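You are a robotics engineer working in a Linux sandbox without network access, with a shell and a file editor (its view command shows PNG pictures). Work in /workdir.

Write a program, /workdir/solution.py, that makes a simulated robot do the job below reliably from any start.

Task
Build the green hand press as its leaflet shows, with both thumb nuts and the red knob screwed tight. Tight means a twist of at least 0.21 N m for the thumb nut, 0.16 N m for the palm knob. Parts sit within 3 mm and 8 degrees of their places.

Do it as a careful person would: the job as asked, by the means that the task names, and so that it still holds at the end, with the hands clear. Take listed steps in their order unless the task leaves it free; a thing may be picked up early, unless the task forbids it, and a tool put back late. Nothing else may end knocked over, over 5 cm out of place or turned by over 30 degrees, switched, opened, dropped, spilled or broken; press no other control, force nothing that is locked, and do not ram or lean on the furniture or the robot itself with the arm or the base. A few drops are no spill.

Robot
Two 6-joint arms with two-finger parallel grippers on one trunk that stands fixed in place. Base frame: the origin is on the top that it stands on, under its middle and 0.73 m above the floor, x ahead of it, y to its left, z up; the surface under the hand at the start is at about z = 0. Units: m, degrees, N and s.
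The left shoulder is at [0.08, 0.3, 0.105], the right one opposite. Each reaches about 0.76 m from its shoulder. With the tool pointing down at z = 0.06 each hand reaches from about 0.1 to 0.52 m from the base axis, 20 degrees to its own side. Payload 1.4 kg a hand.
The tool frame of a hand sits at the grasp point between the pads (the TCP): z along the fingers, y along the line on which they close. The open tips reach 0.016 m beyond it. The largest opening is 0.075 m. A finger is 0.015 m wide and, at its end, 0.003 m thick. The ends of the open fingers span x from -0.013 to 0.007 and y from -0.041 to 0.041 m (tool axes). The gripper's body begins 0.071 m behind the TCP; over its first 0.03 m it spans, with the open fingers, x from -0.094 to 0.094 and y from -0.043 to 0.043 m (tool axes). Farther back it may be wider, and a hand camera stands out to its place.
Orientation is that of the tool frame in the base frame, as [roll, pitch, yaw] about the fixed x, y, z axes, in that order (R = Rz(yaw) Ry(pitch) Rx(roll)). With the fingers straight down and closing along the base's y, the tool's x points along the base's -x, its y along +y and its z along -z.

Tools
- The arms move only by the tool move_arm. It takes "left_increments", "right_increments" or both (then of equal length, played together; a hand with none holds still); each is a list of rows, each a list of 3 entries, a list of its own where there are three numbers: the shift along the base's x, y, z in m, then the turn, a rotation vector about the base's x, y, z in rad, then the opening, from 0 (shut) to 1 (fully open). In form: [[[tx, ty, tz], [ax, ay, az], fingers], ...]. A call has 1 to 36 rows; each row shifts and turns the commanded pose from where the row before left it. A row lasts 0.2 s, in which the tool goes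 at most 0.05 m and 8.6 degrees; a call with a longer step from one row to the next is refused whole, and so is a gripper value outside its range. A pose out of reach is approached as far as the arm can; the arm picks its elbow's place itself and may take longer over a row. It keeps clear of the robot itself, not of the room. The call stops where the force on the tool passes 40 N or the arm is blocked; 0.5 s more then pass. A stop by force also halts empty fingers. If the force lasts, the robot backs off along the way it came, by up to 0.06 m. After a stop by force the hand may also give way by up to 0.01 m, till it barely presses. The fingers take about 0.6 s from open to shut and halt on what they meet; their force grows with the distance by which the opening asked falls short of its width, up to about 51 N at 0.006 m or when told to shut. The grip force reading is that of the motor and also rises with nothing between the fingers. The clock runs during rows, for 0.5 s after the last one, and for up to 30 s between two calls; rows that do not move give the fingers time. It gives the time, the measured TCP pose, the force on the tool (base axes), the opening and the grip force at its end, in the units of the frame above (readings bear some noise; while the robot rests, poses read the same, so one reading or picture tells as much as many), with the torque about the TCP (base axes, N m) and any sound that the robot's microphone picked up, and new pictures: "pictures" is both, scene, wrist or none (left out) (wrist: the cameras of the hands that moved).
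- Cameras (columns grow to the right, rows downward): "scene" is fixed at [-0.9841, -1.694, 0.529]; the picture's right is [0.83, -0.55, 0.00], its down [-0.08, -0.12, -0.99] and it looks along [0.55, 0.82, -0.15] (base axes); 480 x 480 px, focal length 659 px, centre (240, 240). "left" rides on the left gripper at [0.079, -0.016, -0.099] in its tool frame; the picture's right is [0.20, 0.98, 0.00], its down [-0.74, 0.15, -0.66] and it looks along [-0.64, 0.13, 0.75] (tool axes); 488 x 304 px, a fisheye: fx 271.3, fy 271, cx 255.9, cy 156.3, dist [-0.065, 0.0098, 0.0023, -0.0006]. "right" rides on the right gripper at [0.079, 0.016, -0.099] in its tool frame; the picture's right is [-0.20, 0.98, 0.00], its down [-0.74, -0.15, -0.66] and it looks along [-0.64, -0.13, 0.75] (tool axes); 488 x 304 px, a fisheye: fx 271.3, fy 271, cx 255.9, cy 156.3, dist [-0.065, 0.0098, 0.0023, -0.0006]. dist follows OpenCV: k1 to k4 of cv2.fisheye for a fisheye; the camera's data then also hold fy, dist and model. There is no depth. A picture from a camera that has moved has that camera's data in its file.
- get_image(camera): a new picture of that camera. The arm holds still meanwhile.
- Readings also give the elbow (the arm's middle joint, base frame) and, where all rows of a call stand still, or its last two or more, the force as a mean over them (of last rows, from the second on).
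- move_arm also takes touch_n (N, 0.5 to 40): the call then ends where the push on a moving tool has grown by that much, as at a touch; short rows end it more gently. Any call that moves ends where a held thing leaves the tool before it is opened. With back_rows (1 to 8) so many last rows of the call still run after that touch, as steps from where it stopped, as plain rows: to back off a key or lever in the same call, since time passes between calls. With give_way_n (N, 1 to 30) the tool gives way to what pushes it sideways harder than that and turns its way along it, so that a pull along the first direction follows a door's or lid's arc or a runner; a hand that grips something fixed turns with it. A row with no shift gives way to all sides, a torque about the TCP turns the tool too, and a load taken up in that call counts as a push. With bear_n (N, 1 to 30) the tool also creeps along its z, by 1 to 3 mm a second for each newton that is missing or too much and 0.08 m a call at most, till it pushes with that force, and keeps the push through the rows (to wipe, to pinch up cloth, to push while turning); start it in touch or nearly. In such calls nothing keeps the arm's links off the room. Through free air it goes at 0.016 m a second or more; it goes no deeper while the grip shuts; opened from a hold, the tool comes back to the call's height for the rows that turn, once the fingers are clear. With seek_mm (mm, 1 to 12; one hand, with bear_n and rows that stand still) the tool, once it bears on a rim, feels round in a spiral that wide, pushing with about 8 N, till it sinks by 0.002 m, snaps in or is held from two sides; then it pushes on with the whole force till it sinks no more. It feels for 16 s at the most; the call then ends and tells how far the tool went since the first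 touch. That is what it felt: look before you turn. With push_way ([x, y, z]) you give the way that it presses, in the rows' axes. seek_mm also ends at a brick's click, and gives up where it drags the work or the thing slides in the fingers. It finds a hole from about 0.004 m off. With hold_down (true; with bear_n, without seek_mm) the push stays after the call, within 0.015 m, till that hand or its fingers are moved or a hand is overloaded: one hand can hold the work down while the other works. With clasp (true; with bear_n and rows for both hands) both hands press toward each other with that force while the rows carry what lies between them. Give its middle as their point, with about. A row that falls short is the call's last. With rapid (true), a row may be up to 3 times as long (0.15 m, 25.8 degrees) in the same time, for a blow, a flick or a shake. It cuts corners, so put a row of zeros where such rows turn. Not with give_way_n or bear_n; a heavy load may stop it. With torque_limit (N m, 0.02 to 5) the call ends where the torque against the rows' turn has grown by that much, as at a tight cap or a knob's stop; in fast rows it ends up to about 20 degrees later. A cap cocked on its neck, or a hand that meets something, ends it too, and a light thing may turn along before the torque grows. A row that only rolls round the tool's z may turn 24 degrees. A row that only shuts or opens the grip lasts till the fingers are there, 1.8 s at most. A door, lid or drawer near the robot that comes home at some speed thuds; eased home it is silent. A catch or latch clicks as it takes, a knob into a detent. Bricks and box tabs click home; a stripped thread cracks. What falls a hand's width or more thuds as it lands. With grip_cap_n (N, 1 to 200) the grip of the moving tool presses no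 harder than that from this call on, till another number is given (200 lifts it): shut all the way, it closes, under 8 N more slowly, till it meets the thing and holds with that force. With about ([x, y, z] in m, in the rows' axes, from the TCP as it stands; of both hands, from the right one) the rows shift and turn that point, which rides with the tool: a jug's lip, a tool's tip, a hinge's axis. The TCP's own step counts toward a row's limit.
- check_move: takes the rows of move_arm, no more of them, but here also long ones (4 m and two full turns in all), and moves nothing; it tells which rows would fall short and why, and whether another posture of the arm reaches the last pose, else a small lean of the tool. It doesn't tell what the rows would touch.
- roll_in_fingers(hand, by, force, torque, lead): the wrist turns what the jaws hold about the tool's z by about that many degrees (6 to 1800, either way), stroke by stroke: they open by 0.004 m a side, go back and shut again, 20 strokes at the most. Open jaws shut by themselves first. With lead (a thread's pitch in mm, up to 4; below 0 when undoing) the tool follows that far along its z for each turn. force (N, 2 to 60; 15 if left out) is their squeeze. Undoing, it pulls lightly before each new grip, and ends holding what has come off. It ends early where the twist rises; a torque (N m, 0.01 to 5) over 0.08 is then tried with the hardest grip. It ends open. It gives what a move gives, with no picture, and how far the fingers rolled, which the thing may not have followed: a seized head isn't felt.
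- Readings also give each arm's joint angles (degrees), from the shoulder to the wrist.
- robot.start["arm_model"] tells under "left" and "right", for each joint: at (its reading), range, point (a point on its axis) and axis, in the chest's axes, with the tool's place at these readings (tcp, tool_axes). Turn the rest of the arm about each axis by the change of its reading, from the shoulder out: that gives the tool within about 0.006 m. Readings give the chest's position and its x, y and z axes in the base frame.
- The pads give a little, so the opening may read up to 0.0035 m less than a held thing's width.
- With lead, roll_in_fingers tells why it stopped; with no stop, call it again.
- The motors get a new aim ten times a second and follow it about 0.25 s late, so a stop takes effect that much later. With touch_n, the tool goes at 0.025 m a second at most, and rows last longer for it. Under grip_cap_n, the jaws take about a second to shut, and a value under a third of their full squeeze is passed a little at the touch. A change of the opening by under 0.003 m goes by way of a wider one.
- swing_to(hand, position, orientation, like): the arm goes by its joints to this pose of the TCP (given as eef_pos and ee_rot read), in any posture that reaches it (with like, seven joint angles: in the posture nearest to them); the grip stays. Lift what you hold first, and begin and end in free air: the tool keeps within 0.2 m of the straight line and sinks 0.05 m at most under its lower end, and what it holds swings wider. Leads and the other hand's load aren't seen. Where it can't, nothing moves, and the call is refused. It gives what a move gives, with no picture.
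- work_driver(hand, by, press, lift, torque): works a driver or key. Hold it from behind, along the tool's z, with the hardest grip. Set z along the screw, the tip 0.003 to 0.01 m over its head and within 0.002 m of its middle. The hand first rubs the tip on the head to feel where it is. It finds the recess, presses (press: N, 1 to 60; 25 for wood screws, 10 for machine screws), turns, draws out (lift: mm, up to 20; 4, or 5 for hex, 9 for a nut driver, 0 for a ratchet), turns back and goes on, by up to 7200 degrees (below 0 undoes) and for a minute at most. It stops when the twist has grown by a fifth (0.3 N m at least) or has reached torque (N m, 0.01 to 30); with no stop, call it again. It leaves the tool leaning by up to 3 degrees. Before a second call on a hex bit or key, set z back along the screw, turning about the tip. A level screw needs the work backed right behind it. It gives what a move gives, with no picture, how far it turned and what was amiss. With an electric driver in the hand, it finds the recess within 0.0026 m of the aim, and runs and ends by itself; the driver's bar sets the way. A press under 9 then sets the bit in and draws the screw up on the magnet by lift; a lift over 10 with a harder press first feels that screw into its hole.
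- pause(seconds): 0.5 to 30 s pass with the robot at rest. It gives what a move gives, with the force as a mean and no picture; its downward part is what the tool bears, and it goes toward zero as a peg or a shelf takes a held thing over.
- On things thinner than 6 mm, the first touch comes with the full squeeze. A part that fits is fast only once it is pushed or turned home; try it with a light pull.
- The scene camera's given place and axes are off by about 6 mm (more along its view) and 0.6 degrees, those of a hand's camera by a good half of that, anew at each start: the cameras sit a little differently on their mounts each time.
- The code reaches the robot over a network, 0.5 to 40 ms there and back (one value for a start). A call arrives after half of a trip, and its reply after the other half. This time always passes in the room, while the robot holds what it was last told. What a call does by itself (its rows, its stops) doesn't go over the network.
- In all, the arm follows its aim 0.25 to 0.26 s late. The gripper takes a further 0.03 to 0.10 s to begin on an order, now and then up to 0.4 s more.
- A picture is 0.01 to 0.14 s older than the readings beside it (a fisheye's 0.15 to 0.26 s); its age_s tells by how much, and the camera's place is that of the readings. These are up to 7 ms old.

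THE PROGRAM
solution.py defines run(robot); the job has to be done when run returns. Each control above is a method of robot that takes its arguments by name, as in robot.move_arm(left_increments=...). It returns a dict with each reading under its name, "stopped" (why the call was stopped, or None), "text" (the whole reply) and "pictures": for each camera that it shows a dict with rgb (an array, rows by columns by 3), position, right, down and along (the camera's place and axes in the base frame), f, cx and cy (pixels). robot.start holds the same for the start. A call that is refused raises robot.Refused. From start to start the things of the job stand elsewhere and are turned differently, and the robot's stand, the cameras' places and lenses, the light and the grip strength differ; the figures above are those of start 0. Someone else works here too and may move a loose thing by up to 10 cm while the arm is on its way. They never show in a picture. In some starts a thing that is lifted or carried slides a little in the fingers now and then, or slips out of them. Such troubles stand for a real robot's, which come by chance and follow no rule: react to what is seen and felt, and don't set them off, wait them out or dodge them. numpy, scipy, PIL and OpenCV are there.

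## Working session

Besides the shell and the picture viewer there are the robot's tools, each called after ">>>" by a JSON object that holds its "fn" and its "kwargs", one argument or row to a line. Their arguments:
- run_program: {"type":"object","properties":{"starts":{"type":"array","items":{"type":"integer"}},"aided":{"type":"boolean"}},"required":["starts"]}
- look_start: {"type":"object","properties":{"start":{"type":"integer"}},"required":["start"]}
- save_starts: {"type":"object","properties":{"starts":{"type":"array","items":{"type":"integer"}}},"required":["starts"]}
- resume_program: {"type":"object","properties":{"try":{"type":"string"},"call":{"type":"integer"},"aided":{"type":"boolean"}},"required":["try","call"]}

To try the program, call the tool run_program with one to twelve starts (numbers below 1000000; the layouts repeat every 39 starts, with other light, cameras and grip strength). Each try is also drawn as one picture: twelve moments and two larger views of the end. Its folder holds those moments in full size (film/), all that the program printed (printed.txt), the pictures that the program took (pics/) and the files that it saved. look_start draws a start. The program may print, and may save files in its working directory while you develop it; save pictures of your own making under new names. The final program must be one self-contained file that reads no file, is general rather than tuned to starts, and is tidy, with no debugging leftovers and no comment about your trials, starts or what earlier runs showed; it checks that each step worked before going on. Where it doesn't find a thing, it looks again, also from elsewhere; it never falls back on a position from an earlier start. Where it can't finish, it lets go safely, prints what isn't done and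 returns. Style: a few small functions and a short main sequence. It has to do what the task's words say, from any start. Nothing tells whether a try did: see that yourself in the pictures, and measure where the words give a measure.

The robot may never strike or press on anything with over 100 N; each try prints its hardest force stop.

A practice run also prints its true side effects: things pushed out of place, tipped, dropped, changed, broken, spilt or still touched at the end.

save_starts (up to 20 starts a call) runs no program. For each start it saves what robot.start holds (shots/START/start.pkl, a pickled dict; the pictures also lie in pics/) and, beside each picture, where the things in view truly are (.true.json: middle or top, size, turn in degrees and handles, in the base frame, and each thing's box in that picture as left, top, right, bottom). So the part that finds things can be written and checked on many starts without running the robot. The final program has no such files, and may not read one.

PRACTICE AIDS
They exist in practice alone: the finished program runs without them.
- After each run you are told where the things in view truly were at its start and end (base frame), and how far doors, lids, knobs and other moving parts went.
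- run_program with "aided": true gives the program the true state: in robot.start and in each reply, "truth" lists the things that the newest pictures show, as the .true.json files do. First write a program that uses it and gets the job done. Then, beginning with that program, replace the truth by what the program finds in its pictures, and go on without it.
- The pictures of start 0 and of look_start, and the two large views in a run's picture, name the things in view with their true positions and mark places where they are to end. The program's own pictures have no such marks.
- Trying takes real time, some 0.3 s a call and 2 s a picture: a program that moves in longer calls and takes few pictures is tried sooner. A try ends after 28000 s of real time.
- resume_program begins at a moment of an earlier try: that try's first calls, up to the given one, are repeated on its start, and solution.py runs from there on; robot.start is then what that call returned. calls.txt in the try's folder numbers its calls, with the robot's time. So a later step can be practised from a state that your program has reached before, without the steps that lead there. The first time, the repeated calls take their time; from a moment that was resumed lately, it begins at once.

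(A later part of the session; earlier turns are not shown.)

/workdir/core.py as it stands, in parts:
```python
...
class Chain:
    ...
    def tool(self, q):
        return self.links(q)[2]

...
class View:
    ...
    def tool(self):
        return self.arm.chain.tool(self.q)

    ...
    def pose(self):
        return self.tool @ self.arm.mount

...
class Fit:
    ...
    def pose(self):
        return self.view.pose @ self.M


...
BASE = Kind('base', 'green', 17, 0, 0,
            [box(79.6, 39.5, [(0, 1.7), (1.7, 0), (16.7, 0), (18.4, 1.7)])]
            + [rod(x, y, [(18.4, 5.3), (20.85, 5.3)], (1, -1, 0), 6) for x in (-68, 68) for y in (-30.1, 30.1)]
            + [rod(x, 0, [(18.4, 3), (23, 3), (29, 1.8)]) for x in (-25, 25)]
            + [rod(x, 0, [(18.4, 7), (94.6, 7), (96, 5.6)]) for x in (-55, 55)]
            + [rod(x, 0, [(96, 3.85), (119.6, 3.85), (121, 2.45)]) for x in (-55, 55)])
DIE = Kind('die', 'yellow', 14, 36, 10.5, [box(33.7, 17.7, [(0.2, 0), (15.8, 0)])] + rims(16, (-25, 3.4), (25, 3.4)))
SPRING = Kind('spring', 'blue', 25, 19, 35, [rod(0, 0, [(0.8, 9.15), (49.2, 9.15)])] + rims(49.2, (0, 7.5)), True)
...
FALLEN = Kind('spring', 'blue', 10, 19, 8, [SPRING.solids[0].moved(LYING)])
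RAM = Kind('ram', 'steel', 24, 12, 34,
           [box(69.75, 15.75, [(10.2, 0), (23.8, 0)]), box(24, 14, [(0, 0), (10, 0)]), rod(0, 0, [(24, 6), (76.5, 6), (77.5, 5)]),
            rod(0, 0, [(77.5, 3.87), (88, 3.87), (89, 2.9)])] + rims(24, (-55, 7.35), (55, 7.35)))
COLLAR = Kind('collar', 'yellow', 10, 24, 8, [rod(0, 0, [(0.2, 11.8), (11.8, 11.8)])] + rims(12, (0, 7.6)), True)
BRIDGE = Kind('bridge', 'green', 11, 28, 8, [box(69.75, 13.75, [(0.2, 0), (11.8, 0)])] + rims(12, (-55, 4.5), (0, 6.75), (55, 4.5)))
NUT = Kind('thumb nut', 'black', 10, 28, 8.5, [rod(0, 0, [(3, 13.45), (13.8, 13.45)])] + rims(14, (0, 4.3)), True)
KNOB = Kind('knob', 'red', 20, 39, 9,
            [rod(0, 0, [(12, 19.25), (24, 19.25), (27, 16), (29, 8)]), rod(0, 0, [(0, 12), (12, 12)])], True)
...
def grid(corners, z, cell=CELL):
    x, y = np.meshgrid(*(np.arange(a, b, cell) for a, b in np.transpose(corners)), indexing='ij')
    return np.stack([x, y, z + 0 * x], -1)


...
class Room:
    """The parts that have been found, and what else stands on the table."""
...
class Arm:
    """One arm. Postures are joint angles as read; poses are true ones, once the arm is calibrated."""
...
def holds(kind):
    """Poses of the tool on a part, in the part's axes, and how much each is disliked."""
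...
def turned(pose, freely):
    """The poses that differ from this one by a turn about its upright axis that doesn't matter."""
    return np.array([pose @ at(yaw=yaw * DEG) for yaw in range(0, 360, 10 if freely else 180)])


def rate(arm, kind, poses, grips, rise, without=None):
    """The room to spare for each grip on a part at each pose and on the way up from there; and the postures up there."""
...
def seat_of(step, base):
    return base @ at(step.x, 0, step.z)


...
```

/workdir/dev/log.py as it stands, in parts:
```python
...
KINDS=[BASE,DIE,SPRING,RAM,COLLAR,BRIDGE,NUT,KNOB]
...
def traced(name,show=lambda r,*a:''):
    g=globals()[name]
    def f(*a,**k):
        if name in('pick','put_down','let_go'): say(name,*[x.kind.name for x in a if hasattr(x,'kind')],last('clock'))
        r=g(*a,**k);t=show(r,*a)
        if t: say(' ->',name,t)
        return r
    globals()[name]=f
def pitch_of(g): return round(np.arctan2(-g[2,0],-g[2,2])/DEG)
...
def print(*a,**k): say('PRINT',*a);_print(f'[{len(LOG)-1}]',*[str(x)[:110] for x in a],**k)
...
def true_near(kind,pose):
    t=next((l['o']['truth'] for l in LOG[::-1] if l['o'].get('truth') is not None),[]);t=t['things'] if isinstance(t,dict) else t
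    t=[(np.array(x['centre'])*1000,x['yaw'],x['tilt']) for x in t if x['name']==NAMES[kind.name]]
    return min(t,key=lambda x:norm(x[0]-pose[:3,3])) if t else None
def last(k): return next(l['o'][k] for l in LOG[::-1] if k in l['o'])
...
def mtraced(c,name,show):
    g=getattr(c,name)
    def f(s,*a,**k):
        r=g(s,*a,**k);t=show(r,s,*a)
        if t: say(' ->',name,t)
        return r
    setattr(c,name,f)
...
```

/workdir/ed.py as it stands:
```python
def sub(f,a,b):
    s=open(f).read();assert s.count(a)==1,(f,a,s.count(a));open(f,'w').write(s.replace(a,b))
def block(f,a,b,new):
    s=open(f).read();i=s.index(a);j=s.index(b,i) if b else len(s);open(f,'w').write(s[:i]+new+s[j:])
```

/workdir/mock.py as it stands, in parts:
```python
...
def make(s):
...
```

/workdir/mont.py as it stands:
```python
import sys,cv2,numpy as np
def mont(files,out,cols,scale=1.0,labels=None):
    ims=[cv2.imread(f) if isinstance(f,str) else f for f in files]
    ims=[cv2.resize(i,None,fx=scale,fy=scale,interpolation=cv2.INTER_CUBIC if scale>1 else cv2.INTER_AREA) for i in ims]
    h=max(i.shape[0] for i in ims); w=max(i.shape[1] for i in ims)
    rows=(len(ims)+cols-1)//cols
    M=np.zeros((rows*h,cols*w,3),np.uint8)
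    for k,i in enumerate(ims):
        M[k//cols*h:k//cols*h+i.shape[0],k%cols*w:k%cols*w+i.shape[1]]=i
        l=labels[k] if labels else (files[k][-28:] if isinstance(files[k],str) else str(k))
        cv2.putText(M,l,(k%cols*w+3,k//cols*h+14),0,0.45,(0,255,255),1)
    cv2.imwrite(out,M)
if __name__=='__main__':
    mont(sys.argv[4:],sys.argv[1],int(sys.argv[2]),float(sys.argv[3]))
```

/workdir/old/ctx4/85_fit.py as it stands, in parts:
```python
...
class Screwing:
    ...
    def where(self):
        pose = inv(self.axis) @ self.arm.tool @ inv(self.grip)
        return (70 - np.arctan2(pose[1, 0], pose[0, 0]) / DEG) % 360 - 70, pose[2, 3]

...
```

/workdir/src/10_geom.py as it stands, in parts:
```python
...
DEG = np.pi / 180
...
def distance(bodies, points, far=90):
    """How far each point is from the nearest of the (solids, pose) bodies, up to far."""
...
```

```bash
cd /workdir && cat src/85_fit.py src/90_main.py; echo ------; cat dev/log.py dev/m2.py; echo -----; cat mock.py; cat lg.sh
```

```text
# ---------------------------------------------------------------- fitting a part to the press

def fit_press(view, covers):
    """The base's pose by one picture, in which the covers hide some of the press."""
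    base, *fitted = view.arm.room.built
    solids = [s.moved(inv(base.pose) @ p.pose) for p in [base] + fitted if not p.kind.round for s in p.kind.solids]
    covers = [view.hand] + covers + [p.body for p in fitted if p.kind.round]
    return fit(view, solids, base.pose, [4, 4, 3, .008, .008, .01], covers).pose


def fit_load(view, load):
    """Where the held part is: about where it was, unless the picture shows clearly that it has slid in the fingers."""
    covers = [view.hand] + [part.body for part in view.arm.room.built]
    firm, loose = [2, 2, 2, .03, .03, .03], [5, 5, 5, .1, .1, .1]
    if load.kind.round:
        firm, loose = [2, 0.5, 2, .001, .001, .001], [5, 0.5, 5, .01, .15, .001]
    stayed = fit(view, load.kind.solids, view.tool @ load.pose, firm, covers)
    slides = [(0, 0, 0)] + list(product((-6, 6), (-4, 4), (-0.1, 0.1))) * int(stayed.quality < 0.62)
    slid = max((fit(view, load.kind.solids, view.tool @ frame(turn([0, tilt, 0]), (x, 0, z)) @ load.pose, loose, covers, 1)
                for x, z, tilt in slides), key=lambda f: f.quality)
    return slid.pose if slid.quality > stayed.quality + 0.12 else stayed.pose


def sight(arm, step):
    """Measures the held part and the press in one picture; returns the part's home."""
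    view = arm.look()
    held = fit_load(view, arm.load)
    arm.load.pose = inv(view.tool) @ held
    return nearest_turn(seat_of(step, fit_press(view, [(step.kind.solids, held)])), held, step.kind.round)


def offset(arm, home):
    """Where the held part is from its home."""
    return (arm.tool @ arm.load.pose - home)[:3, 3]


def line_up(arm, step, home, height, aside):
    """Brings the held part's underside to this height, a little aside of its home; returns that home as last seen."""
    for _ in range(3):
        arm.settle(at(*aside) @ home @ at(z=height - step.z) @ inv(arm.load.pose), arm.load.pose[:3, 3], 0.9)
        home = sight(arm, step)
        if norm((offset(arm, home) - aside)[:2]) < 1.2:
            break
    return home


def lower(arm, step, home, height, **options):
    """Lowers the held part's underside to this height; returns by how much it falls short."""
    arm.straight(home @ at(z=height - step.z) @ inv(arm.load.pose), arm.load.pose[:3, 3], **options)
    return offset(arm, home)[2] + step.z - height


def next_aside(misses):
    """Where a hole most likely is, from where it was seen, given the places where it was not."""
    spots = grid([(-6, -6), (6.1, 6.1)], 0, 0.25)
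    chance = np.exp(-norm(spots, axis=-1) / 1.2)
    for miss in misses:
        chance *= 1 - 0.85 * np.exp(-(norm((spots - miss)[..., :2], axis=-1) / 1.4) ** 4)
    return spots.reshape(-1, 3)[cv2.GaussianBlur(chance, (0, 0), 3).argmax()]


def pass_gate(arm, step, home, gate):
    """Lowers the held part past a place where it can catch; if it does, tries again a little aside.

    A part that has caught is at a known height, which tells how far off the camera is along its line of sight.
    A screwed part goes in only a short way, so it is first made to catch.
    """
    misses, drifts, through = [], [], gate - 5.2
    for attempt in range(20):
        probing = step.twist > 0 and attempt == 0
        aside = next_aside(misses) + (np.median(drifts, 0) if drifts else 5 * probing * arm.tool[:3, 1])
        home = line_up(arm, step, home, gate + 3, aside)
        if lower(arm, step, at(*aside) @ home, gate - 4, stride=2) < 3 or step.twist:
            lower(arm, step, at(*aside) @ home, gate - 8, stride=2)
        seen = offset(arm, sight(arm, step))
        if seen[2] + step.z < through and not probing:
            return at(*aside) @ home
        ray = (arm.tool @ arm.load.pose - arm.view.pose)[:3, 3]
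        drifts.append(ray / ray[2] * np.clip(seen[2] + step.z - gate, -5, 4))
        misses.append(seen - drifts[-1])
        through = gate + np.median(drifts, 0)[2] - 2.8
        lower(arm, step, at(*aside) @ home, gate + 6)
    raise Trouble(f'the {step.kind.name} did not go on')


def put_on(arm, step):
    """Slides the held part down to its home, or stands it on the start of its thread."""
    (spare,), (postures,) = rate_seat(arm, step, inv(arm.load.pose)[None])
    arm.travel(postures[(spare - 2 * abs(postures[:, 5])).argmax()])
    home = sight(arm, step)
    for gate in step.gates:
        home = pass_gate(arm, step, home, gate)
    if step.z < gate - 12 and not step.twist:
        lower(arm, step, home, step.z - 3, stride=4, touch_n=15)
        if norm(offset(arm, sight(arm, step))) > 8:
            raise Trouble(f'the {step.kind.name} did not go home')
    let_go(arm, step.kind, rise_of(step) + 10)


def on_press(view, step, play):
    """The step's home by this picture, if it shows the part there or at most play above; else None."""
    kind, built = step.kind, [part.body for part in view.arm.room.built]
    home = seat_of(step, fit_press(view, [(kind.solids, seat_of(step, built[0][1]) @ at(z=play / 2))]))
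    spread = [1, 1, 4, .01, .01, .001 if kind.round else .01]
    found = max((fit(view, kind.solids, home @ at(z=z), spread, [view.hand] + built) for z in range(0, play, 4)),
                key=lambda f: f.quality)
    shown = (view.mask([(kind.solids[:1], found.pose)]) > 0) & (view.mask([view.hand]) == 0)
    coloured = view.colours[kind.colour][shown].sum() / (shown.sum() + 1)
    if found.quality > 0.4 and coloured > 0.3 and norm((found.pose - home)[:3, 3]) < play:
        return home


# ---------------------------------------------------------------- screwing

HOLD = 3                # how much higher than its grip at home the fingers take a screwed part
TWIST_DOUBT = 0.27      # N m that the joints' friction may add to the reading


def longest_stroke(arm, step):
    """The grip in which the hand can turn the part farthest, the posture to start from, and that angle in degrees."""
    grips, dislike = holds(step.kind)
    seats = turned(seat_of(step, arm.room.built[0].pose) @ at(z=HOLD), True)
    spare, postures = rate(arm, step.kind, seats, grips, 4)
    good = (spare > min(spare.max() - 3, 4)) & (abs(postures[..., 5]) < 108 * DEG)
    runs = np.cumprod([np.roll(good, k, 1) for k in range(22)], axis=0).sum(0)
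    i, j = np.unravel_index((runs - 5 * dislike[:, None] - abs(postures[..., 5])).argmax(), runs.shape)
    return grips[i], postures[i, j], 10 * (runs[i, j] - 1)


class Screwing:
    """A part that stands on its thread, and the hand that turns it. Angles are degrees, clockwise."""

    def __init__(self, arm, step):
        self.arm, self.kind = arm, step.kind
        self.grip, posture, self.stroke = longest_stroke(arm, step)
        arm.room.loose.append(Part(step.kind, seat_of(step, arm.room.built[0].pose) @ at(z=8)))
        arm.open_for(step.kind)
        arm.travel(arm.solve(at(z=38) @ arm.chain.tool(posture), posture)[0])
        arm.room.loose.pop()
        home = on_press(arm.look(), step, 13)
        if home is None:
            raise Trouble(f'the {step.kind.name} is not on its thread')
        self.axis = nearest_turn(home @ at(z=HOLD), arm.chain.tool(posture) @ inv(self.grip), True)
        if arm.settle(self.axis @ self.grip, within=1):
            raise Trouble(f'the hand did not get down to the {step.kind.name}')

    def swivel(self, angle, press=0, **options):
        pose = inv(self.axis) @ self.arm.tool @ inv(self.grip)
        now = (70 - np.arctan2(pose[1, 0], pose[0, 0]) / DEG) % 360 - 70, pose[2, 3]
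        goals = [self.axis @ at(z=z, yaw=-a * DEG) @ self.grip for a, z in np.linspace(now, (angle, -press), 25)]
        return self.arm.follow(self.arm.solve(np.array(goals))[0], **options)

    def take_hold(self, force):
        self.arm.open_for(self.kind)
        self.swivel(0, stride=120, rapid=True)
        self.arm.grip(0, grip_cap_n=force)
        if abs(self.arm.gap - self.kind.width) > 5:
            raise Trouble(f'the fingers did not close on the {self.kind.name}')

    def run_down(self):
        """One quick stroke with a light grip; tells whether it met resistance."""
        self.take_hold(22)
        return self.swivel(self.stroke, press=2.5, stride=120, rapid=True, torque_limit=0.13)

    def tighten(self, twist):
        """Turns on in small steps with the hardest grip; tells whether the twist was reached."""
        self.take_hold(200)
        for angle in range(2, 60, 2):
            if self.swivel(angle, stride=40) or (angle > 20 and self.arm.torque[2] < 0.1):
                return False
            if self.arm.torque[2] > twist + TWIST_DOUBT:
                return True


def screw_down(arm, step):
    screwing = Screwing(arm, step)
    for turns in np.arange(0, 10, screwing.stroke / 360):
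        if (screwing.run_down() or turns > 7) and screwing.tighten(step.twist):
            return let_go(arm, step.kind, 38)
    raise Trouble(f'the {step.kind.name} did not get tight')


# ---------------------------------------------------------------- the job

def back_off(arm):
    """Lifts the hand clear of the press, and sets down what it holds."""
    room = arm.room
    if not arm.load and arm.gap > arm.opening + 5:
        arm.grip(min(arm.gap + 2 * SPARE, 75))
    if room.built and distance([room.built[0].body], arm.tool[:3, 3] * [1, 1, 0]) < 10:
        lowest = (arm.tool @ arm.load.pose)[2, 3] if arm.load else arm.tool[2, 3] - 16
        goal = at(z=max((180 if len(room.built) > 4 else 135) - lowest, 0)) @ arm.tool
        if arm.straight(goal, stride=4, touch_n=15) and arm.load:
            let_go(arm, arm.load.kind, (goal - arm.tool)[2, 3])
    if arm.load:
        put_down(arm)


def retire(arms):
    for arm in arms[::-1]:
        back_off(arm)
        arm.travel(TUCKED)


def take_stock(arm, step):
    """After a mishap, looks whether the step's part is on the press; if not, where all loose things lie now."""
    room = arm.room
    retire(room.arms)
    points = apply(seat_of(step, room.built[0].pose), step.kind.points)
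    for swing in (-112, -20), (20, 112):
        if on_press(lookout(arm, points, 1, swing, 170), step, 13 if step.twist else 4) is not None:
            return True
    find_parts(arm, [], LEAFLET[len(room.built) - 1:])
    return False


def do_step(arm, step):
    for attempt in range(8):
        try:
            if not (attempt and take_stock(arm, step)):
                fetch(arm, step)
                put_on(arm, step)
            if step.twist:
                screw_down(arm, step)
            if on_press(arm.look(), step, 4) is None:
                raise Trouble(f'the {step.kind.name} is not seen at its home')
            return arm.room.built.append(Part(step.kind, seat_of(step, arm.room.built[0].pose)))
        except Trouble as trouble:
            print(trouble)
    raise Trouble(f'the {step.kind.name} could not be fitted')
------

# ---- dev logging
import pickle,io,base64,time,traceback
LOG=[];FITS=[];LAST=[];EV=[];_print=print
np.set_printoptions(precision=2,suppress=True,linewidth=200)
def sh(M): return np.r_[M[:3,3],Rotation.from_matrix(M[:3,:3]).as_euler('xyz',degrees=True)]
def say(*a): _print(f'[{len(LOG)-1}]',*a,file=TXT)
TXT=open('dev.txt','w',buffering=1)
class Rec:
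    def __init__(s,robot): s.r=robot;s.start=robot.start;s.Refused=robot.Refused;s.tag='';LOG.append(dict(tag='start',call='start',k={},o=robot.start))
    def __getattr__(s,name):
        def f(**k):
            o=getattr(s.r,name)(**k);LOG.append(dict(tag=s.tag,call=name,k=k,o=o))
            if o.get('stopped'): say('   stopped:',name,o['stopped'][:150])
            snd=[l for l in o.get('text','').split('\n') if 'sound' in l or 'hear' in l]
            if snd: say('   ',snd)
            return o
        return f
KINDS=[BASE,DIE,SPRING,RAM,COLLAR,BRIDGE,NUT,KNOB]
_fit=fit
def fit(view,solids,pose,spread,covers=(),tries=3):
    f=_fit(view,solids,pose,spread,covers,tries);k=[k for k in KINDS if k.solids is solids]
    if k:
        say('  fit',k[0].name,f'q{f.quality:.2f} n{f.size:.0f}','moved',sh(inv(pose)@f.pose));LAST.append((k[0].name,f.quality,f.size,f.pose,f.view.pose,np.array(spread)))
        e=visible_edges(view.lens,solids,f.M,[(o,inv(view.pose)@N,1.5) for o,N in covers])
        FITS.append((max(i for i,l in enumerate(LOG) if l['call'] in('get_image','start')),k[0].name,f.quality,view.lens.project(apply(f.M,e[0]))))
    return f
def traced(name,show=lambda r,*a:''):
    g=globals()[name]
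    def f(*a,**k):
        if name in('pick','put_down','let_go'): say(name,*[x.kind.name for x in a if hasattr(x,'kind')],last('clock'))
        r=g(*a,**k);t=show(r,*a)
        if t: say(' ->',name,t)
        return r
    globals()[name]=f
def pitch_of(g): return round(np.arctan2(-g[2,0],-g[2,2])/DEG)
def checkpoint(room,name):
    st=dict(built=[(p.kind.name,p.pose) for p in room.built],loose=[(p.kind.name,p.pose) for p in room.loose],bare=np.packbits(room.bare),floor=room.floor,
      arms=[dict(side=a.side,chain=a.chain.__dict__,as_read=a.as_read.__dict__,load=a.load and (a.load.kind.name,a.load.pose),**{k:getattr(a,k) for k in('q','limits','aim','mount','given_mount','opening','table_hue','gap')}) for a in room.arms])
    pickle.dump(st,open(f'state_{name}_{len(LOG)-1+CALL0}.pkl','wb'))
def restore(robot,st):
    K={k.name:k for k in KINDS};room=Room();room.floor=st['floor']
    room.built,room.loose=[[Part(K[n],p) for n,p in st[k]] for k in('built','loose')]
    room.bare=np.unpackbits(st['bare'])[:room.bare.size].reshape(room.bare.shape)>0;room.chart([])
    for d in st['arms']:
        a=Arm.__new__(Arm);a.__dict__.update(d);a.chain,a.as_read=Chain.__new__(Chain),Chain.__new__(Chain);a.chain.__dict__.update(d['chain']);a.as_read.__dict__.update(d['as_read']);a.robot,a.room=robot,room
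        if (a.chain.home==a.as_read.home).all(): a.chain=a.as_read
        if robot: a.note(robot.start)
        a.load=d['load'] and Part(K[d['load'][0]],d['load'][1]);room.arms.append(a)
    room.arms[0].look()
    return room
def save():
    pickle.dump(LOG,open('log.pkl','wb'));pickle.dump(EV,open('ev.pkl','wb'));pickle.dump(FITS,open('fits.pkl','wb'))

def print(*a,**k): say('PRINT',*a);_print(f'[{len(LOG)-1}]',*[str(x)[:110] for x in a],**k)
NAMES={'die':'brass die','ram':'press ram','bridge':'press bridge','spring':'return spring','collar':'stop collar','thumb nut':'thumb nut','knob':'palm knob'}
def true_near(kind,pose):
    t=next((l['o']['truth'] for l in LOG[::-1] if l['o'].get('truth') is not None),[]);t=t['things'] if isinstance(t,dict) else t
    t=[(np.array(x['centre'])*1000,x['yaw'],x['tilt']) for x in t if x['name']==NAMES[kind.name]]
    return min(t,key=lambda x:norm(x[0]-pose[:3,3])) if t else None
def last(k): return next(l['o'][k] for l in LOG[::-1] if k in l['o'])
def event(tag,arm,step,home,**k):
    pose=arm.tool@arm.load.pose;t=true_near(step.kind,pose)
    EV.append(dict(tag=tag,i=len(LOG)-1,step=LEAFLET.index(step),home=home,pose=pose,tool=arm.tool,true=t,force=arm.force,fits=LAST[-3:],clock=last('clock'),**k))
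    return f"{sh(inv(home)@pose)+[0,0,step.z,0,0,0]} F {arm.force} true {t} t{last('clock')}"
traced('choose_grip',lambda r,arm,part,step=0:f'{part.kind.name} {part.pose[:2,3]} merit {r[0]:.1f} pitch {pitch_of(r[1])} at {r[1][:3,3]} q {r[2]/DEG} direct {r[3]}')
traced('calibrate',lambda r,arm,ff,bf,*a:f'{(arm.as_read.home-arm.chain.home)/DEG} {sh(r)}\n{np.array([sh(inv(r)@f.pose) for f in bf])}' if len(bf)>5 else '')
traced('find_parts',lambda r,arm,*a:f'wall {arm.room.wall} '+' '.join(f'{p.kind.name}{p.pose[:2,3]}' for p in arm.room.loose))
traced('locate',lambda r,view,part,reach:f'{sh(r)} true {true_near(part.kind,r)}')
traced('sight',lambda r,arm,step:event('sight',arm,step,r)+f' in hand {sh(arm.load.pose)} gap {arm.gap:.1f}')
traced('lower',lambda r,arm,step,home,h:f'to {h} short {r:.1f} '+event('lower',arm,step,home,h=h,short=r))
traced('next_aside',lambda r,m:f'{len(m)} {r}')
traced('pass_gate',lambda r,arm,step,gate:f'{step.kind.name} {gate}')
def mtraced(c,name,show):
    g=getattr(c,name)
    def f(s,*a,**k):
        r=g(s,*a,**k);t=show(r,s,*a)
        if t: say(' ->',name,t)
        return r
    setattr(c,name,f)
mtraced(Screwing,'swivel',lambda r,s,d:d and f"to {d} {s.rise:.1f}: {np.array(s.where())} F {s.arm.force} T {s.arm.torque} g {s.arm.gap:.1f}/{last('left_finger_force')} {true_near(s.kind,s.axis)} t{last('clock')}")
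_note=Arm.note
def note(s,o): s.force=np.array(o[s.side+'_force']);return _note(s,o)
Arm.note=note
traced('in_place',lambda r,view,step:f"{step.kind.name} {r} true {true_near(step.kind,seat_of(step,view.arm.room.built[0].pose))} t{last('clock')}")
traced('longest_stroke',lambda r,*a:f'{r[0]/DEG} {r[1]}')
for n in('pick','put_down','let_go','lookout'): traced(n)
_settle=Arm.settle
def settle(s,goal,tip=PINCH,*a,**k):
    n=len(LOG);r=_settle(s,goal,tip,*a,**k);say('    settle',len(LOG)-n,'left',(apply(s.tool,tip[None])-apply(goal,tip[None]))[0],turn_of(s.tool@inv(goal))/DEG,'F',s.force)
    return r
Arm.settle=settle

def run(robot):
    robot=Rec(robot)
    try:
        if STATE: room=restore(robot,STATE);left,right=room.arms
        else:
            room=Room();left,right=Arm(robot,'left',room),Arm(robot,'right',room)
            right.follow(joint_line(right.q,TUCKED))
            views=[];get_bearings(left,views);find_parts(left,views,LEAFLET);checkpoint(room,0)
        for i in range(len(room.built)-1,10):
            do_step(left,LEAFLET[i]);checkpoint(room,i+1)
        retire(room.arms)
    except Exception: traceback.print_exc(limit=-2)
    finally: save();print('built',len(room.built)-1,'cpu',time.process_time())
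-----
# kinematic dry run of the planner on synthetic rooms
import sys,json,time
from dv2 import *
import core
from core import *
K={NAMES[k.name]:k for k in(DIE,SPRING,RAM,COLLAR,BRIDGE,NUT,KNOB)}
OUT=[]
def send(s,aims,**o):
    for a in aims: s.q=s.posture_for(a)
    s.aim=aims[-1];s.gap=s.opening or s.width;s.torque=[0,0,1]
def open_for(s,k): s.width=k.width;s.grip(k.width+12)
Arm.send=send;Arm.look=lambda s:s;Arm.open_for=open_for
core.locate=lambda v,p,r:p.pose
core.sight=lambda arm,step:nearest_turn(seat_of(step,arm.room.built[0].pose),arm.tool@arm.load.pose,step.kind.round)
def pass_gate(arm,step,home,gate): lower(arm,step,home,gate-6);return home
core.pass_gate=pass_gate
core.on_press=lambda arm,step,play:seat_of(step,arm.room.built[0].pose)
Screwing.run_down=lambda s:OUT.append(f'stroke{s.stroke}/{pitch_of(s.grip)}') or True
Screwing.tighten=lambda s,t:True
def bearings(arm,v): arm.chain=arm.as_read.corrected(rng.normal(size=6)*np.array([.2,.2,.2,2.2,1.5,3])*DEG,np.zeros(3))
core.get_bearings=bearings
def pitch_of(g): return round(np.arctan2(-g[2,0],-g[2,2])/DEG)
_cg=core.choose_grip
def cg(arm,part,step=None):
    r=_cg(arm,part,step);part.last=r;return r
core.choose_grip=cg
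_pick=core.pick
def pk(arm,part,grip): OUT.append(f"{arm.side[0].upper() if arm.side=='right' else ''}{part.kind.name[-4:]}{part.last[0]:.0f}/{pitch_of(grip)}{'' if part.last[3] else '>'}");_pick(arm,part,grip)
core.pick=pk
def make(s):
    global rng
    rng=np.random.default_rng(s+SEED);st=pickle.load(open(f'shots/{s}/start.pkl','rb'));th={}
    for f in glob.glob(f'shots/{s}/pics/*.true.json'):
        for x in json.load(open(f))['things']: th[(x['name'],tuple(x['centre']))]=x
    class F: start=st
    room=Room();left,right=Arm(F,'left',room),Arm(F,'right',room);bearings(left,0)
    d=np.array([x['centre'] for x in th.values() if x['name']=='separator drum'][0])*1000;base=at(d[0]-106,d[1]+442,0,np.pi/2);room.built=[Part(BASE,base)]
    free=room.cells[...,1]<d[1]+754;P=lambda x:at(*np.array(x['centre'][:2])*1000,0,x['yaw']*DEG)
    if not any(x['name']=='hand press leaflet' for x in th.values()): th[0]=dict(name='leaflet',centre=[(d[0]+170)/1000,(d[1]+442)/1000],yaw=-90,size=[.42,.193,0])
    for x in th.values():
        if x['name'] in K: room.loose.append(Part(K[x['name']],P(x)))
        else:
            l=apply(inv(P(x)),room.cells);free&=~((abs(l[...,:2])<np.array(x['size'][:2])*500+5).all(-1))
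            if 'leaflet' in x['name']: free&=~((abs(l[...,0])<215)&(l[...,1]>0))
    free&=room.cells[...,0]<720;room.keep_off(free);room.floor=15;right.q=TUCKED.copy();right.aim=right.as_read.tool(right.q)
    return room
SEED=int(os.environ.get('SEED',0))
if __name__=='__main__':
  for s in map(int,sys.argv[1:]):
    room=make(s);left=room.arms[0];OUT.clear();t=time.time()
    for step in LEAFLET:
        try:
            fetch(left,step);put_on(left,step)
            if step.twist: screw_down(left,step)
        except Trouble as e:
            OUT.append(f'!!{e}{[p.pose[:2,3].round() for p in room.loose if p.kind is step.kind]}');left.load=None;left.q=TUCKED.copy();left.aim=left.as_read.tool(left.q)
            if 'no good' in str(e) or 'reach' in str(e): room.loose.remove([p for p in room.loose if p.kind is step.kind][0])
        room.built.append(Part(step.kind,seat_of(step,room.built[0].pose)))
    print(s,' '.join(OUT),f'{time.time()-t:.0f}s',flush=True)
#!/bin/bash
# lg.sh run 'exclude regex' [width]
grep -v "$2" /workdir/runs/$1/dev.txt | sed 's/array//g; s/np.float[0-9]*//g; s/  */ /g; s/\[ /[/g; s/\. *\]/]/g; s/\.,/,/g; s/-> //; s/[()]//g; s/stopped: move_arm stopped in//; s/; the commanded.*//' | cut -c1-${3:-150}
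```

```bash
cd /workdir && cat ed.py dv2.py show.py tr.py ev1.py; (export OMP_NUM_THREADS=1; nohup python3 mock.py $(seq 0 2 38) > tmp/mock_a.txt 2>&1 &); (export OMP_NUM_THREADS=1; nohup python3 mock.py $(seq 1 2 37) > tmp/mock_b.txt 2>&1 &)
```

```text
def sub(f,a,b):
    s=open(f).read();assert s.count(a)==1,(f,a,s.count(a));open(f,'w').write(s.replace(a,b))
def block(f,a,b,new):
    s=open(f).read();i=s.index(a);j=s.index(b,i) if b else len(s);open(f,'w').write(s[:i]+new+s[j:])
import pickle,cv2,numpy as np
from mont import mont
np.set_printoptions(precision=2,suppress=True,linewidth=200)
def load(r): return pickle.load(open(f'/workdir/runs/{r}/log.pkl','rb'))
def pics(L,side='left'): return [(i,e['o']['pictures'][side]) for i,e in enumerate(L) if side in (e['o'].get('pictures') or {})]
import glob,core
class Fake:
    def __init__(s,L): s.start=L[0]['o']
SURV=['008_start0','008_start6']+[f'009_start{k}' for k in(3,5,7,9,12,13,20,21,24,34)]
def views(L,arm=None,side='left'):
    arm=arm or core.Arm(Fake(L),side,core.Room());V=[]
    for i,e in enumerate(L):
        if side+'_eef_pos' in e['o']: arm.note(e['o'])
        if side in (e['o'].get('pictures') or {}):
            v=core.View(arm,e['o']['pictures'][side]);v.i=i;v.tag=e['tag'];v.truth=e['o'].get('truth');V.append(v)
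    return arm,V
def truth(L):
    th={}
    for e in L:
        t=e['o'].get('truth') or []
        for x in (t['things'] if isinstance(t,dict) else t): th[(x['name'],tuple(x['centre']))]=x
    return list(th.values())
def ortho(v,z=0,res=2,x=(0,700),y=(-300,850)):
    X,Y=np.meshgrid(np.arange(x[1],x[0],-res),np.arange(y[1],y[0],-res),indexing='ij')
    uv=v.lens.project(core.apply(core.inv(v.pose),np.stack([X,Y,X*0+z],-1).astype(float))).astype(np.float32)
    return cv2.remap(v.rgb,uv,None,cv2.INTER_LINEAR)
def draw(f,solids=None,covers=(),z=4,pad=12,crop=True,M=None):
    v=f.view;M=f.M if M is None else M
    e=core.visible_edges(v.lens,solids,M,[(o,core.inv(v.pose)@N,1.5) for o,N in covers]);uv=v.lens.project(core.apply(M,e[0]))
    im=cv2.resize(cv2.convertScaleAbs(v.rgb[:,:,::-1],alpha=1.3),None,fx=z,fy=z,interpolation=cv2.INTER_CUBIC)
    for p in uv: cv2.circle(im,tuple(((p+.5)*z*16-8).astype(int)),16,(255,0,255),-1,cv2.LINE_AA,4)
    if not crop or not len(uv): return im
    a=np.maximum(uv.min(0)-pad,0).astype(int)*z;b=(uv.max(0)+pad).astype(int)*z
    return im[a[1]:b[1],a[0]:b[0]]
def sh(M):
    return np.r_[M[:3,3],core.Rotation.from_matrix(M[:3,:3]).as_euler('xyz',degrees=True)]
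NAMES={'die':'brass die','ram':'press ram','bridge':'press bridge','spring':'return spring','collar':'stop collar','thumb nut':'thumb nut','knob':'palm knob'}
PAL=dict(table=(40,70,110),green=(0,200,0),blue=(255,0,0),yellow=(0,255,255),red=(0,0,255),steel=(200,200,200),black=(120,0,120))
def classes(v):
    im=np.zeros_like(v.rgb)
    for k,c in PAL.items(): im[v.colours[k]&v.colours['usable']]=c
    return im
import base64,os
def state(run,k=0):
    """room from a checkpoint (offline)"""
    src=open('/workdir/dev/log.py').read();g=dict(vars(core));
    exec(src[src.index('KINDS='):src.index('_fit=fit')]+src[src.index('def restore'):src.index('def save')].replace('room.arms[0].look()',''),g)
    return g['restore'](None,pickle.load(open(glob.glob(f'/workdir/runs/{run}/state_{k}_*.pkl')[0],'rb')))
def view_at(L,i,arm):
    for e in L[:i+1]:
        if arm.side+'_eef_pos' in e['o']: arm.note(e['o'])
    return core.View(arm,L[i]['o']['pictures'][arm.side])
def things(e):
    t=e['o'].get('truth') or []
    return t['things'] if isinstance(t,dict) else t
# show.py run [name filter] [first last]  -> tmp/a.png of fits
import sys
from dv2 import *
r=sys.argv[1];L=load(r);F=pickle.load(open(f'runs/{r}/fits.pkl','rb'))
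lo,hi=int(sys.argv[2]),int(sys.argv[3]);z=float(sys.argv[4]) if len(sys.argv)>4 else 2;cols=int(sys.argv[5]) if len(sys.argv)>5 else 3
ims=[];lab=[]
for i,e in enumerate(L):
    if lo<=i<=hi and e['call']=='get_image':
        p=list(e['o']['pictures'].values())[0];im=cv2.resize(cv2.convertScaleAbs(p['rgb'][:,:,::-1],alpha=1.25),None,fx=z,fy=z,interpolation=cv2.INTER_CUBIC)
        fs={f[1]:f for f in sorted(F,key=lambda f:f[2]) if f[0]==i}
        for k,f in enumerate(fs.values()):
            for u in f[3]: cv2.circle(im,tuple(((u+.5)*z*16-8).astype(int)),12,[(255,0,255),(255,255,0),(0,0,255)][k%3],-1,cv2.LINE_AA,4)
        if z>1.2: im=im[:int(230*z),int(130*z):int(390*z)]
        ims.append(im);lab.append(f'{i} '+' '.join(f'{f[1]} {f[2]:.2f}' for f in fs.values()))
mont(ims,'tmp/a.png',cols,1,lab)
# tr.py run first last [side]: trace of calls
import sys
from dv2 import *
from core import *
L=load(sys.argv[1]);side=sys.argv[4] if len(sys.argv)>4 else 'left'
for i,e in enumerate(L):
    o=e['o']
    if int(sys.argv[2])<=i<=int(sys.argv[3]) and side+'_eef_pos' in o:
        rows=e['k'].get(side+'_increments',[]);d=np.sum([r[0] for r in rows],0)*1000 if rows else ''
        k={a:b for a,b in e['k'].items() if 'increments' not in a and a not in('pictures','seconds','hand')}
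        print(i,e['call'][:5],len(rows),np.round(d,1) if rows else '',k or '',f"t{o['clock']}",np.array(o[side+'_eef_pos'])*1000,o[side+'_ee_rot'],'F',o[side+'_force'],'T',o[side+'_wrist_torque'],f"g{o[side+'_finger_gap']*1000:.1f}/{o[side+'_finger_force']}",(o['stopped'] or '')[:60])
import sys
from dv2 import *
from core import *
for r in sys.argv[1:]:
    E=pickle.load(open(f'runs/{r}/ev.pkl','rb'));L=load(r)
    T=[x for e in L[::-1] for x in things(e) if x['name']=='press bridge'][0];B=at(*np.array(T['centre'][:2])*1000,0,T['yaw']*DEG)
    room=state(r,0);B=nearest_turn(B,room.built[0].pose,False);print(r,sh(B),sh(room.built[0].pose))
    for s in range(10):
        st=LEAFLET[s];h=st.kind.points[:,2].max();rows=[]
        for e in E:
            if e['step']==s and e['tag']=='sight' and e['true'] is not None and abs(e['force'][2])<4:
                c=(e['pose']@at(z=h/2))[:3,3]-e['home'][:3,3]+[0,0,st.z];t=e['true'][0]-(B@at(st.x))[:3,3];d=c-t
                ray=unit(c-[0,0,st.z]+e['home'][:3,3]-e['fits'][-1][4][:3,3]);tx=unit(ray*[1,1,0])
                rows.append([d@tx,np.cross(tx,d)[2],d[2],ray[2],e['true'][2],e['fits'][-1][3][2,3],e['fits'][-1][1]])
        if rows: rows=np.array(rows);print(' ',st.kind.name,len(rows),'err along/across/z',np.median(rows[:,:3],0),'sd',rows[:,:3].std(0),'rayz,tilt,basez,q',np.median(rows[:,3:],0))
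```

```bash
cd /workdir && sleep 3 && cat > /tmp/e.py <<'EOF'
import sys;sys.path.insert(0,'/workdir')
from ed import *
f='dev/log.py'
sub(f,"KINDS=[BASE,DIE,SPRING,RAM,COLLAR,BRIDGE,NUT,KNOB]","KINDS=[BASE,DIE,FALLEN,SPRING,RAM,COLLAR,BRIDGE,NUT,KNOB]")
sub(f,"k=[k for k in KINDS if k.solids is solids]\n","k=[k for k in KINDS if k.solids is solids] or [BASE]*(len(solids)>8)\n")
sub(f,"built=[(p.kind.name,p.pose) for p in room.built],loose=[(p.kind.name,p.pose) for p in room.loose]","built=[(p.kind.name,p.pose) for p in room.built],loose=[('fallen' if p.kind is FALLEN else p.kind.name,p.pose) for p in room.loose]")
sub(f,"K={k.name:k for k in KINDS};room=Room()","K={k.name:k for k in KINDS};K['fallen']=FALLEN;room=Room()")
sub(f,"a.robot,a.room=robot,room\n","a.robot,a.room=robot,room\n        for c in(a.chain,a.as_read): c.__dict__.setdefault('give',0)\n")
sub(f,"traced('lower',lambda r,arm,step,home,h:","traced('lower',lambda r,arm,step,home,h:")
sub(f,"traced('pass_gate',lambda r,arm,step,gate:","traced('pass_gate',lambda r,arm,step,home,gate:")
block(f,"mtraced(Screwing,'swivel'","_note=Arm.note","""def where(s):
    p=inv(s.axis)@s.arm.tool@inv(s.grip);return np.r_[p[:3,3],(70-np.arctan2(p[1,0],p[0,0])/DEG)%360-70]
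mtraced(Screwing,'swivel',lambda r,s,d:d and f"to {d}: {where(s)} F {s.arm.force} T {s.arm.torque} g {s.arm.gap:.1f}/{last('left_finger_force')} t{last('clock')}")
mtraced(Screwing,'take_hold',lambda r,s,d:f"{d}: {where(s)} F {s.arm.force} T {s.arm.torque} g {s.arm.gap:.1f}/{last('left_finger_force')}")
""")
block(f,"traced('in_place'","for n in('pick'","""traced('on_press',lambda r,view,step,play:f"{step.kind.name} {r is not None and r[:3,3]} true {true_near(step.kind,seat_of(step,view.arm.room.built[0].pose))} t{last('clock')}")
traced('longest_stroke',lambda r,*a:f'pitch {pitch_of(r[0])} {r[1]/DEG} {r[2]}')
""")
sub(f,"if name in('pick','put_down','let_go')","if name in('pick','put_down','let_go','take_stock','pass_over','retire')")
sub(f,"for n in('pick','put_down','let_go','lookout')","for n in('pick','put_down','let_go','lookout','take_stock','pass_over','retire')")
EOF
python3 /tmp/e.py
sleep 240; cat tmp/mock_a.txt tmp/mock_b.txt
```

```text
0 die12/-20> die3/20 ring9/-5 ring9/-5 ram12/5 llar6/0 llar6/0 idge12/35  nut7/0 stroke210/0  nut7/0 stroke210/0 knob12/5 stroke210/0 39s
2 die-1/-15> die7/20 ring8/15 ring8/15 ram12/40 llar6/0 llar6/-5 idge12/20  nut7/0 stroke210/5  nut7/20 stroke210/0 knob1/0> knob12/10 stroke170/5 38s
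4 die7/20 ring9/-5 !!the spring is out of reach[array([161., 296.])] ram12/0 llar6/0 llar6/0 idge12/0  nut7/0 stroke210/0  nut7/0 stroke210/0 knob12/0 stroke210/0 34s
6 die7/20 ring9/-5 ring4/45> ring8/-5 ram12/5 llar6/0 llar6/0 idge10/5  nut7/0 stroke210/0  nut7/0 stroke210/0 knob12/10 stroke210/0 37s
8 die7/20 ring9/-5 ring9/-5 ram12/5 llar6/0 llar4/-10 idge12/10  nut7/0 stroke210/0  nut7/0 stroke210/0 knob12/15 stroke210/0 33s
10 die3/20 ring9/-5 ring9/-5 ram12/0 llar6/0 llar6/0 idge12/5  nut7/0 stroke210/0  nut3/-10 stroke210/0 knob12/5 stroke210/0 36s
1 die7/20 ring9/-5 !!the spring is out of reach[array([317., 482.])] ram12/5 llar6/0 llar3/-10 idge12/15  nut7/0 stroke210/0  nut7/0 stroke210/0 knob12/10 stroke210/0 37s
3 die7/20 ring9/-5 ring9/-5 ram12/5 llar6/0 llar6/0 idge12/25  nut7/0 stroke210/0  nut7/0 stroke210/0 knob12/10 stroke210/0 33s
5 die7/20 ring9/-5 ring11/-30> ring9/-5 ram11/45 llar6/0 llar6/0 idge12/5  nut7/0 stroke210/0  nut12/35>  nut7/0 stroke210/0 knob12/5 stroke210/0 40s
7 die7/20 ring9/-5 ring9/-5 ram10/0 llar6/0 llar6/0 idge8/-20  nut7/0 stroke210/0  nut7/20 stroke210/0 knob12/5 stroke210/0 34s
9 die12/5> die7/20 ring9/-5 ring9/-5 ram12/0 llar6/0 !!no collar was found[] idge12/0  nut7/0 stroke210/0  nut7/0 stroke210/0 knob12/0 stroke210/0 33s
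11 die7/20 ring9/-5 ring9/-5 ram12/0 llar6/0 llar6/0 idge12/5  nut7/0 stroke210/0  nut7/0 stroke210/0 knob12/5 stroke210/0 37s
13 die7/20 ring9/-5 ring9/-5 ram12/5 llar6/0 llar6/0 idge12/10  nut7/0 stroke210/0  nut12/40>  nut7/0 stroke210/0 knob12/5 stroke210/0 33s
```

```bash
cd /workdir && sleep 480; cat tmp/mock_a.txt tmp/mock_b.txt | sort -n | sed 's/ring9\/-5//g; s/llar6\/0//g; s/nut7\/0//g; s/stroke210\/0//g; s/die7\/20//; s/  */ /g'
```

```text
0 die12/-20> die3/20 ram12/5 idge12/35 knob12/5 39s
1 !!the spring is out of reach[array([317., 482.])] ram12/5 llar3/-10 idge12/15 knob12/10 37s
2 die-1/-15> ring8/15 ring8/15 ram12/40 llar6/-5 idge12/20 stroke210/5 nut7/20 knob1/0> knob12/10 stroke170/5 38s
3 ram12/5 idge12/25 knob12/10 33s
4 !!the spring is out of reach[array([161., 296.])] ram12/0 idge12/0 knob12/0 34s
5 ring11/-30> ram11/45 idge12/5 nut12/35> knob12/5 40s
6 ring4/45> ring8/-5 ram12/5 idge10/5 knob12/10 37s
7 ram10/0 idge8/-20 nut7/20 knob12/5 34s
8 ram12/5 llar4/-10 idge12/10 knob12/15 33s
9 die12/5> ram12/0 !!no collar was found[] idge12/0 knob12/0 33s
10 die3/20 ram12/0 idge12/5 nut3/-10 knob12/5 36s
11 ram12/0 idge12/5 knob12/5 37s
12 ring8/15 ram12/0 idge12/10 knob4/-20 40s
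13 ram12/5 idge12/10 nut12/40> knob12/5 33s
14 die3/30 ring8/-10 ring8/15 ram12/15 idge0/0> idge12/35 nut7/20 knob12/10 stroke140/5 35s
15 ram12/5 llar6/-5 idge12/10 knob12/5 37s
16 ram12/5 idge12/0 knob12/0 34s
17 die6/20 ram12/5 idge12/15 knob8/30 35s
18 !!the spring is out of reach[array([348., 487.])] ram12/5 idge11/-5 knob12/10 36s
19 ram12/0 llar6/15 idge12/10 nut12/30> knob12/5 38s
20 die3/-30> ram12/0 Ridge12/0> idge12/0 knob12/-5 47s
21 ram12/0 !!the collar is out of reach[array([590., 395.])] idge12/0 knob12/0 39s
22 ram12/5 llar2/-25> idge12/15 knob12/5 39s
23 ring8/15 ram12/5 idge12/35 knob12/10 36s
24 !!no spring was found[] ram12/0 !!no collar was found[] idge11/0 knob12/5 28s
25 ring8/-5 ram11/5 llar4/-5 idge12/15 knob12/10 38s
26 die12/-10> ram12/0 idge4/0 knob12/0 39s
27 die5/20 ring8/15 ram12/5 llar-1/-5> idge10/0 knob12/5 41s
28 die3/20 ram12/0 idge11/0 knob12/5 35s
29 ring8/15 ram12/0 llar2/0> idge7/0 knob12/5 38s
30 !!no die was found[] ring8/-10 ram12/5 idge12/15 knob12/10 33s
31 ram12/10 idge12/15 knob8/30 35s
32 !!the die is out of reach[array([168., 556.])] ram12/30 idge12/0 knob12/0 38s
33 die3/20 !!the spring is out of reach[array([345., 433.])] ram12/0 idge12/30 knob12/0 36s
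34 die3/20 ram12/15 !!no collar was found[] idge12/0 nut10/40> !!no knob was found[] 32s
35 die6/20 ring5/-10 ram12/0 idge12/5 nut6/0 knob12/0 38s
36 Rdie12/15> ram12/10 idge12/10 knob12/5 50s
37 die8/-25> ram12/10 llar7/20 llar6/-10 idge12/5 nut7/20 nut5/-10 knob12/5 48s
```

```bash
cd /workdir && export OMP_NUM_THREADS=1 && cat > tmp/m1.py <<'EOF'
import sys;sys.path.insert(0,'/workdir')
from mock import *
import matplotlib
EOF
python3 -c "import matplotlib" ; cat > mk1.py <<'EOF'
from mock import *
ims=[]
for s,kind,xy in[(1,SPRING,(317,482)),(4,SPRING,(161,296)),(18,SPRING,(348,487)),(21,COLLAR,(590,395)),(32,DIE,(168,556)),(33,SPRING,(345,433))]:
    room=make(s);left=room.arms[0];part=min(room.loose,key=lambda p:norm(p.pose[:2,3]-xy))
    P=grid([(0,150),(700,850)],0,2)
    im=np.zeros(P.shape[:2]+(3,),np.uint8)+60
    f=cv2.resize(np.uint8(room.free),None,fx=2.5,fy=2.5,interpolation=cv2.INTER_NEAREST)[10:360,235:585];im[f==0]=(0,0,120);im[P[...,1]>room.wall]=(120,0,0)
    for p in room.built+room.loose:
        for z in(5,15): im[distance([p.body],P+[0,0,z])<0]=(0,255,255) if p is part else (200,200,200)
    im[distance([(room.STAND,np.eye(4))],P+[0,0,5])<0]=(0,200,0)
    ims.append(im[::-1,::-1].copy())
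    grips,dis=holds(kind);poses=turned(part.pose,kind.round);here,q=rate(left,kind,poses,grips,kind.hover,part)
    print(s,kind.name,part.pose[:2,3],'base',room.built[0].pose[:2,3],'wall',room.wall,'best per grip',here.max(1).round(0))
    i,j=np.unravel_index(here.argmax(),here.shape);print('   q',q[i,j]/DEG,pitch_of(grips[i]),j)
mont(ims,'tmp/a.png',3,1.3,['1','4','18','21','32','33'])
EOF
python3 mk1.py
```

```text
1 spring [317. 482.] base [349. 188.] wall 495.0 best per grip [ -7.  -8. -14. -20. -26. -33. -38. -44. -50. -50. -50. -45. -37. -29. -20. -12.]
   q [ 15.42  29.09  85.91  84.88  24.23 -56.03] -30 9
4 spring [161. 296.] base [349. 288.] wall 595.0 best per grip [ -7.  -5.  -5.  -5.  -6.  -7. -11. -18. -20. -27. -31. -29. -30. -34. -48. -49.]
   q [  8.07 -10.61 127.35  82.14  -2.38  13.26] -20 7
18 spring [348. 487.] base [349. 188.] wall 495.0 best per grip [-12. -15. -19. -22. -26. -34. -42. -50. -50. -50. -50. -50. -42. -34. -25. -17.]
   q [ 14.91  33.87  78.23  86.02  23.51 -61.03] -30 18
21 collar [590. 395.] base [349. 188.] wall 495.0 best per grip [-39. -35. -35. -29. -17. -23. -23. -21. -50. -29.  -7.  -7.  -7.  -7.  -6.  -4.]
   q [ 16.8   30.44  87.1   19.36 -25.2  -25.55] 45 16
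32 die [168. 556.] base [349. 288.] wall 595.0 best per grip [-22. -19. -17. -14. -11. -27. -24. -21. -18. -16. -31. -28. -26. -23. -20. -36. -33. -30. -28. -25. -40. -38. -35. -33. -30. -45. -43. -40. -37. -35. -50. -47. -45. -42. -40. -55. -52. -50. -47.
 -45. -57. -57. -55. -52. -50. -52. -55. -57. -57. -55. -47. -49. -52. -55. -57. -42. -44. -47. -49. -52. -38. -40. -42. -44. -47. -50. -50. -50. -40. -42. -50. -50. -50. -50. -50. -50. -50. -50.
 -50. -50.]
   q [ 43.22  22.13 103.6   71.04  25.94 -47.02] -30 0
33 spring [345. 433.] base [299. 138.] wall 445.0 best per grip [ -8. -10. -13. -19. -25. -29. -35. -40. -47. -50. -47. -44. -37. -29. -20. -11.]
   q [  6.37  31.42  81.83  87.6   24.14 -45.83] -30 27Traceback (most recent call last):
  File "<string>", line 1, in <module>
    import matplotlib
ModuleNotFoundError: No module named 'matplotlib'
```

View /workdir/tmp/a.png

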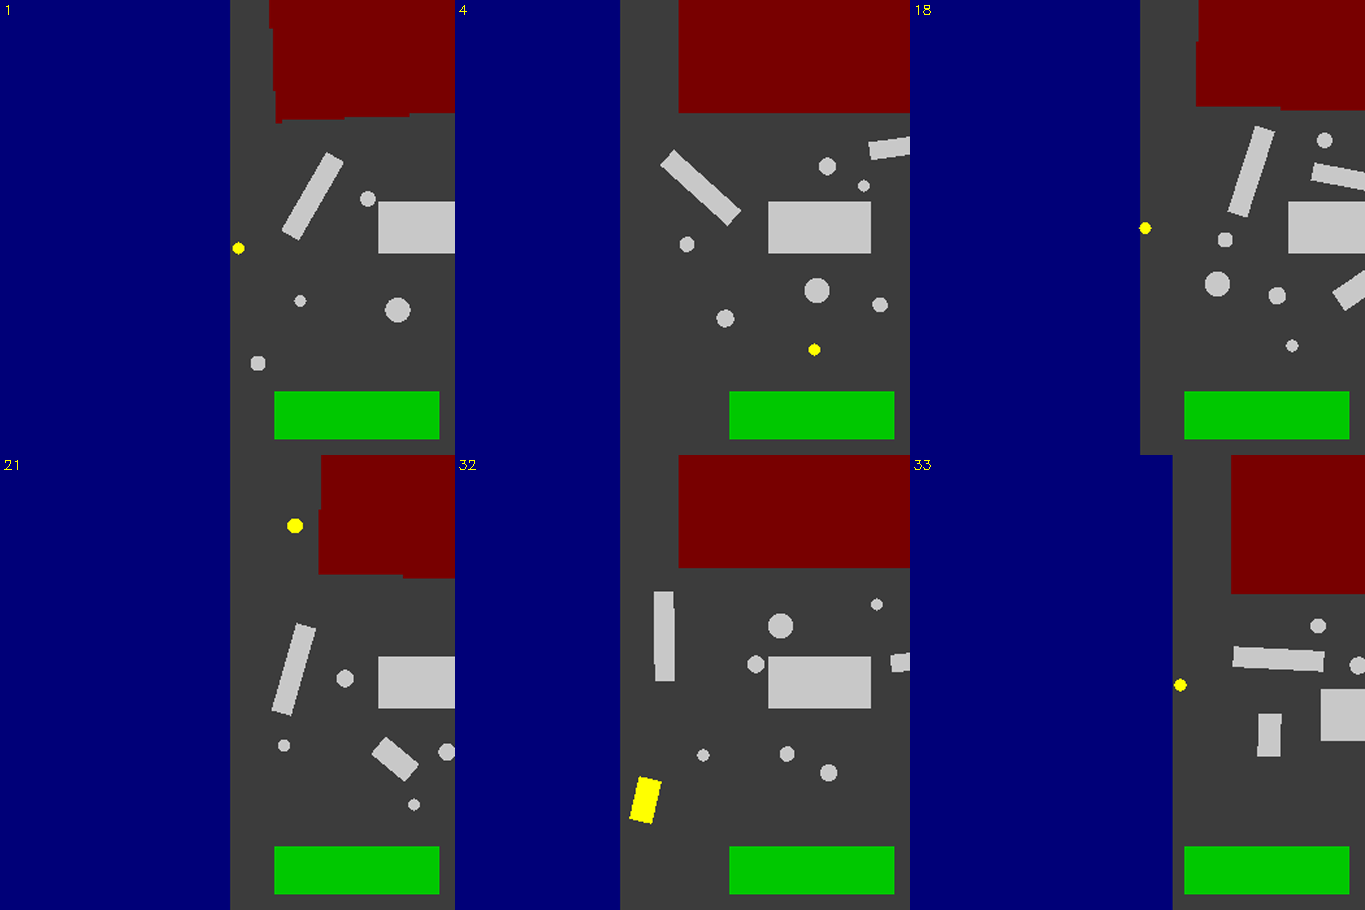

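```bash
cd /workdir && ls shots/18/pics && python3 - <<'EOF'
import cv2
from mont import mont
ims=[];lab=[]
for s in (18,1,33,32):
    for c in('scene','left'):
        ims.append(cv2.imread(f'shots/{s}/pics/000_{c}.png'));lab.append(f'{s} {c}')
mont(ims,'tmp/a.png',4,1,lab)
EOF
```

```text
000_left.json
000_left.png
000_left.true.json
000_right.json
000_right.png
000_right.true.json
000_scene.json
000_scene.png
000_scene.true.json
```

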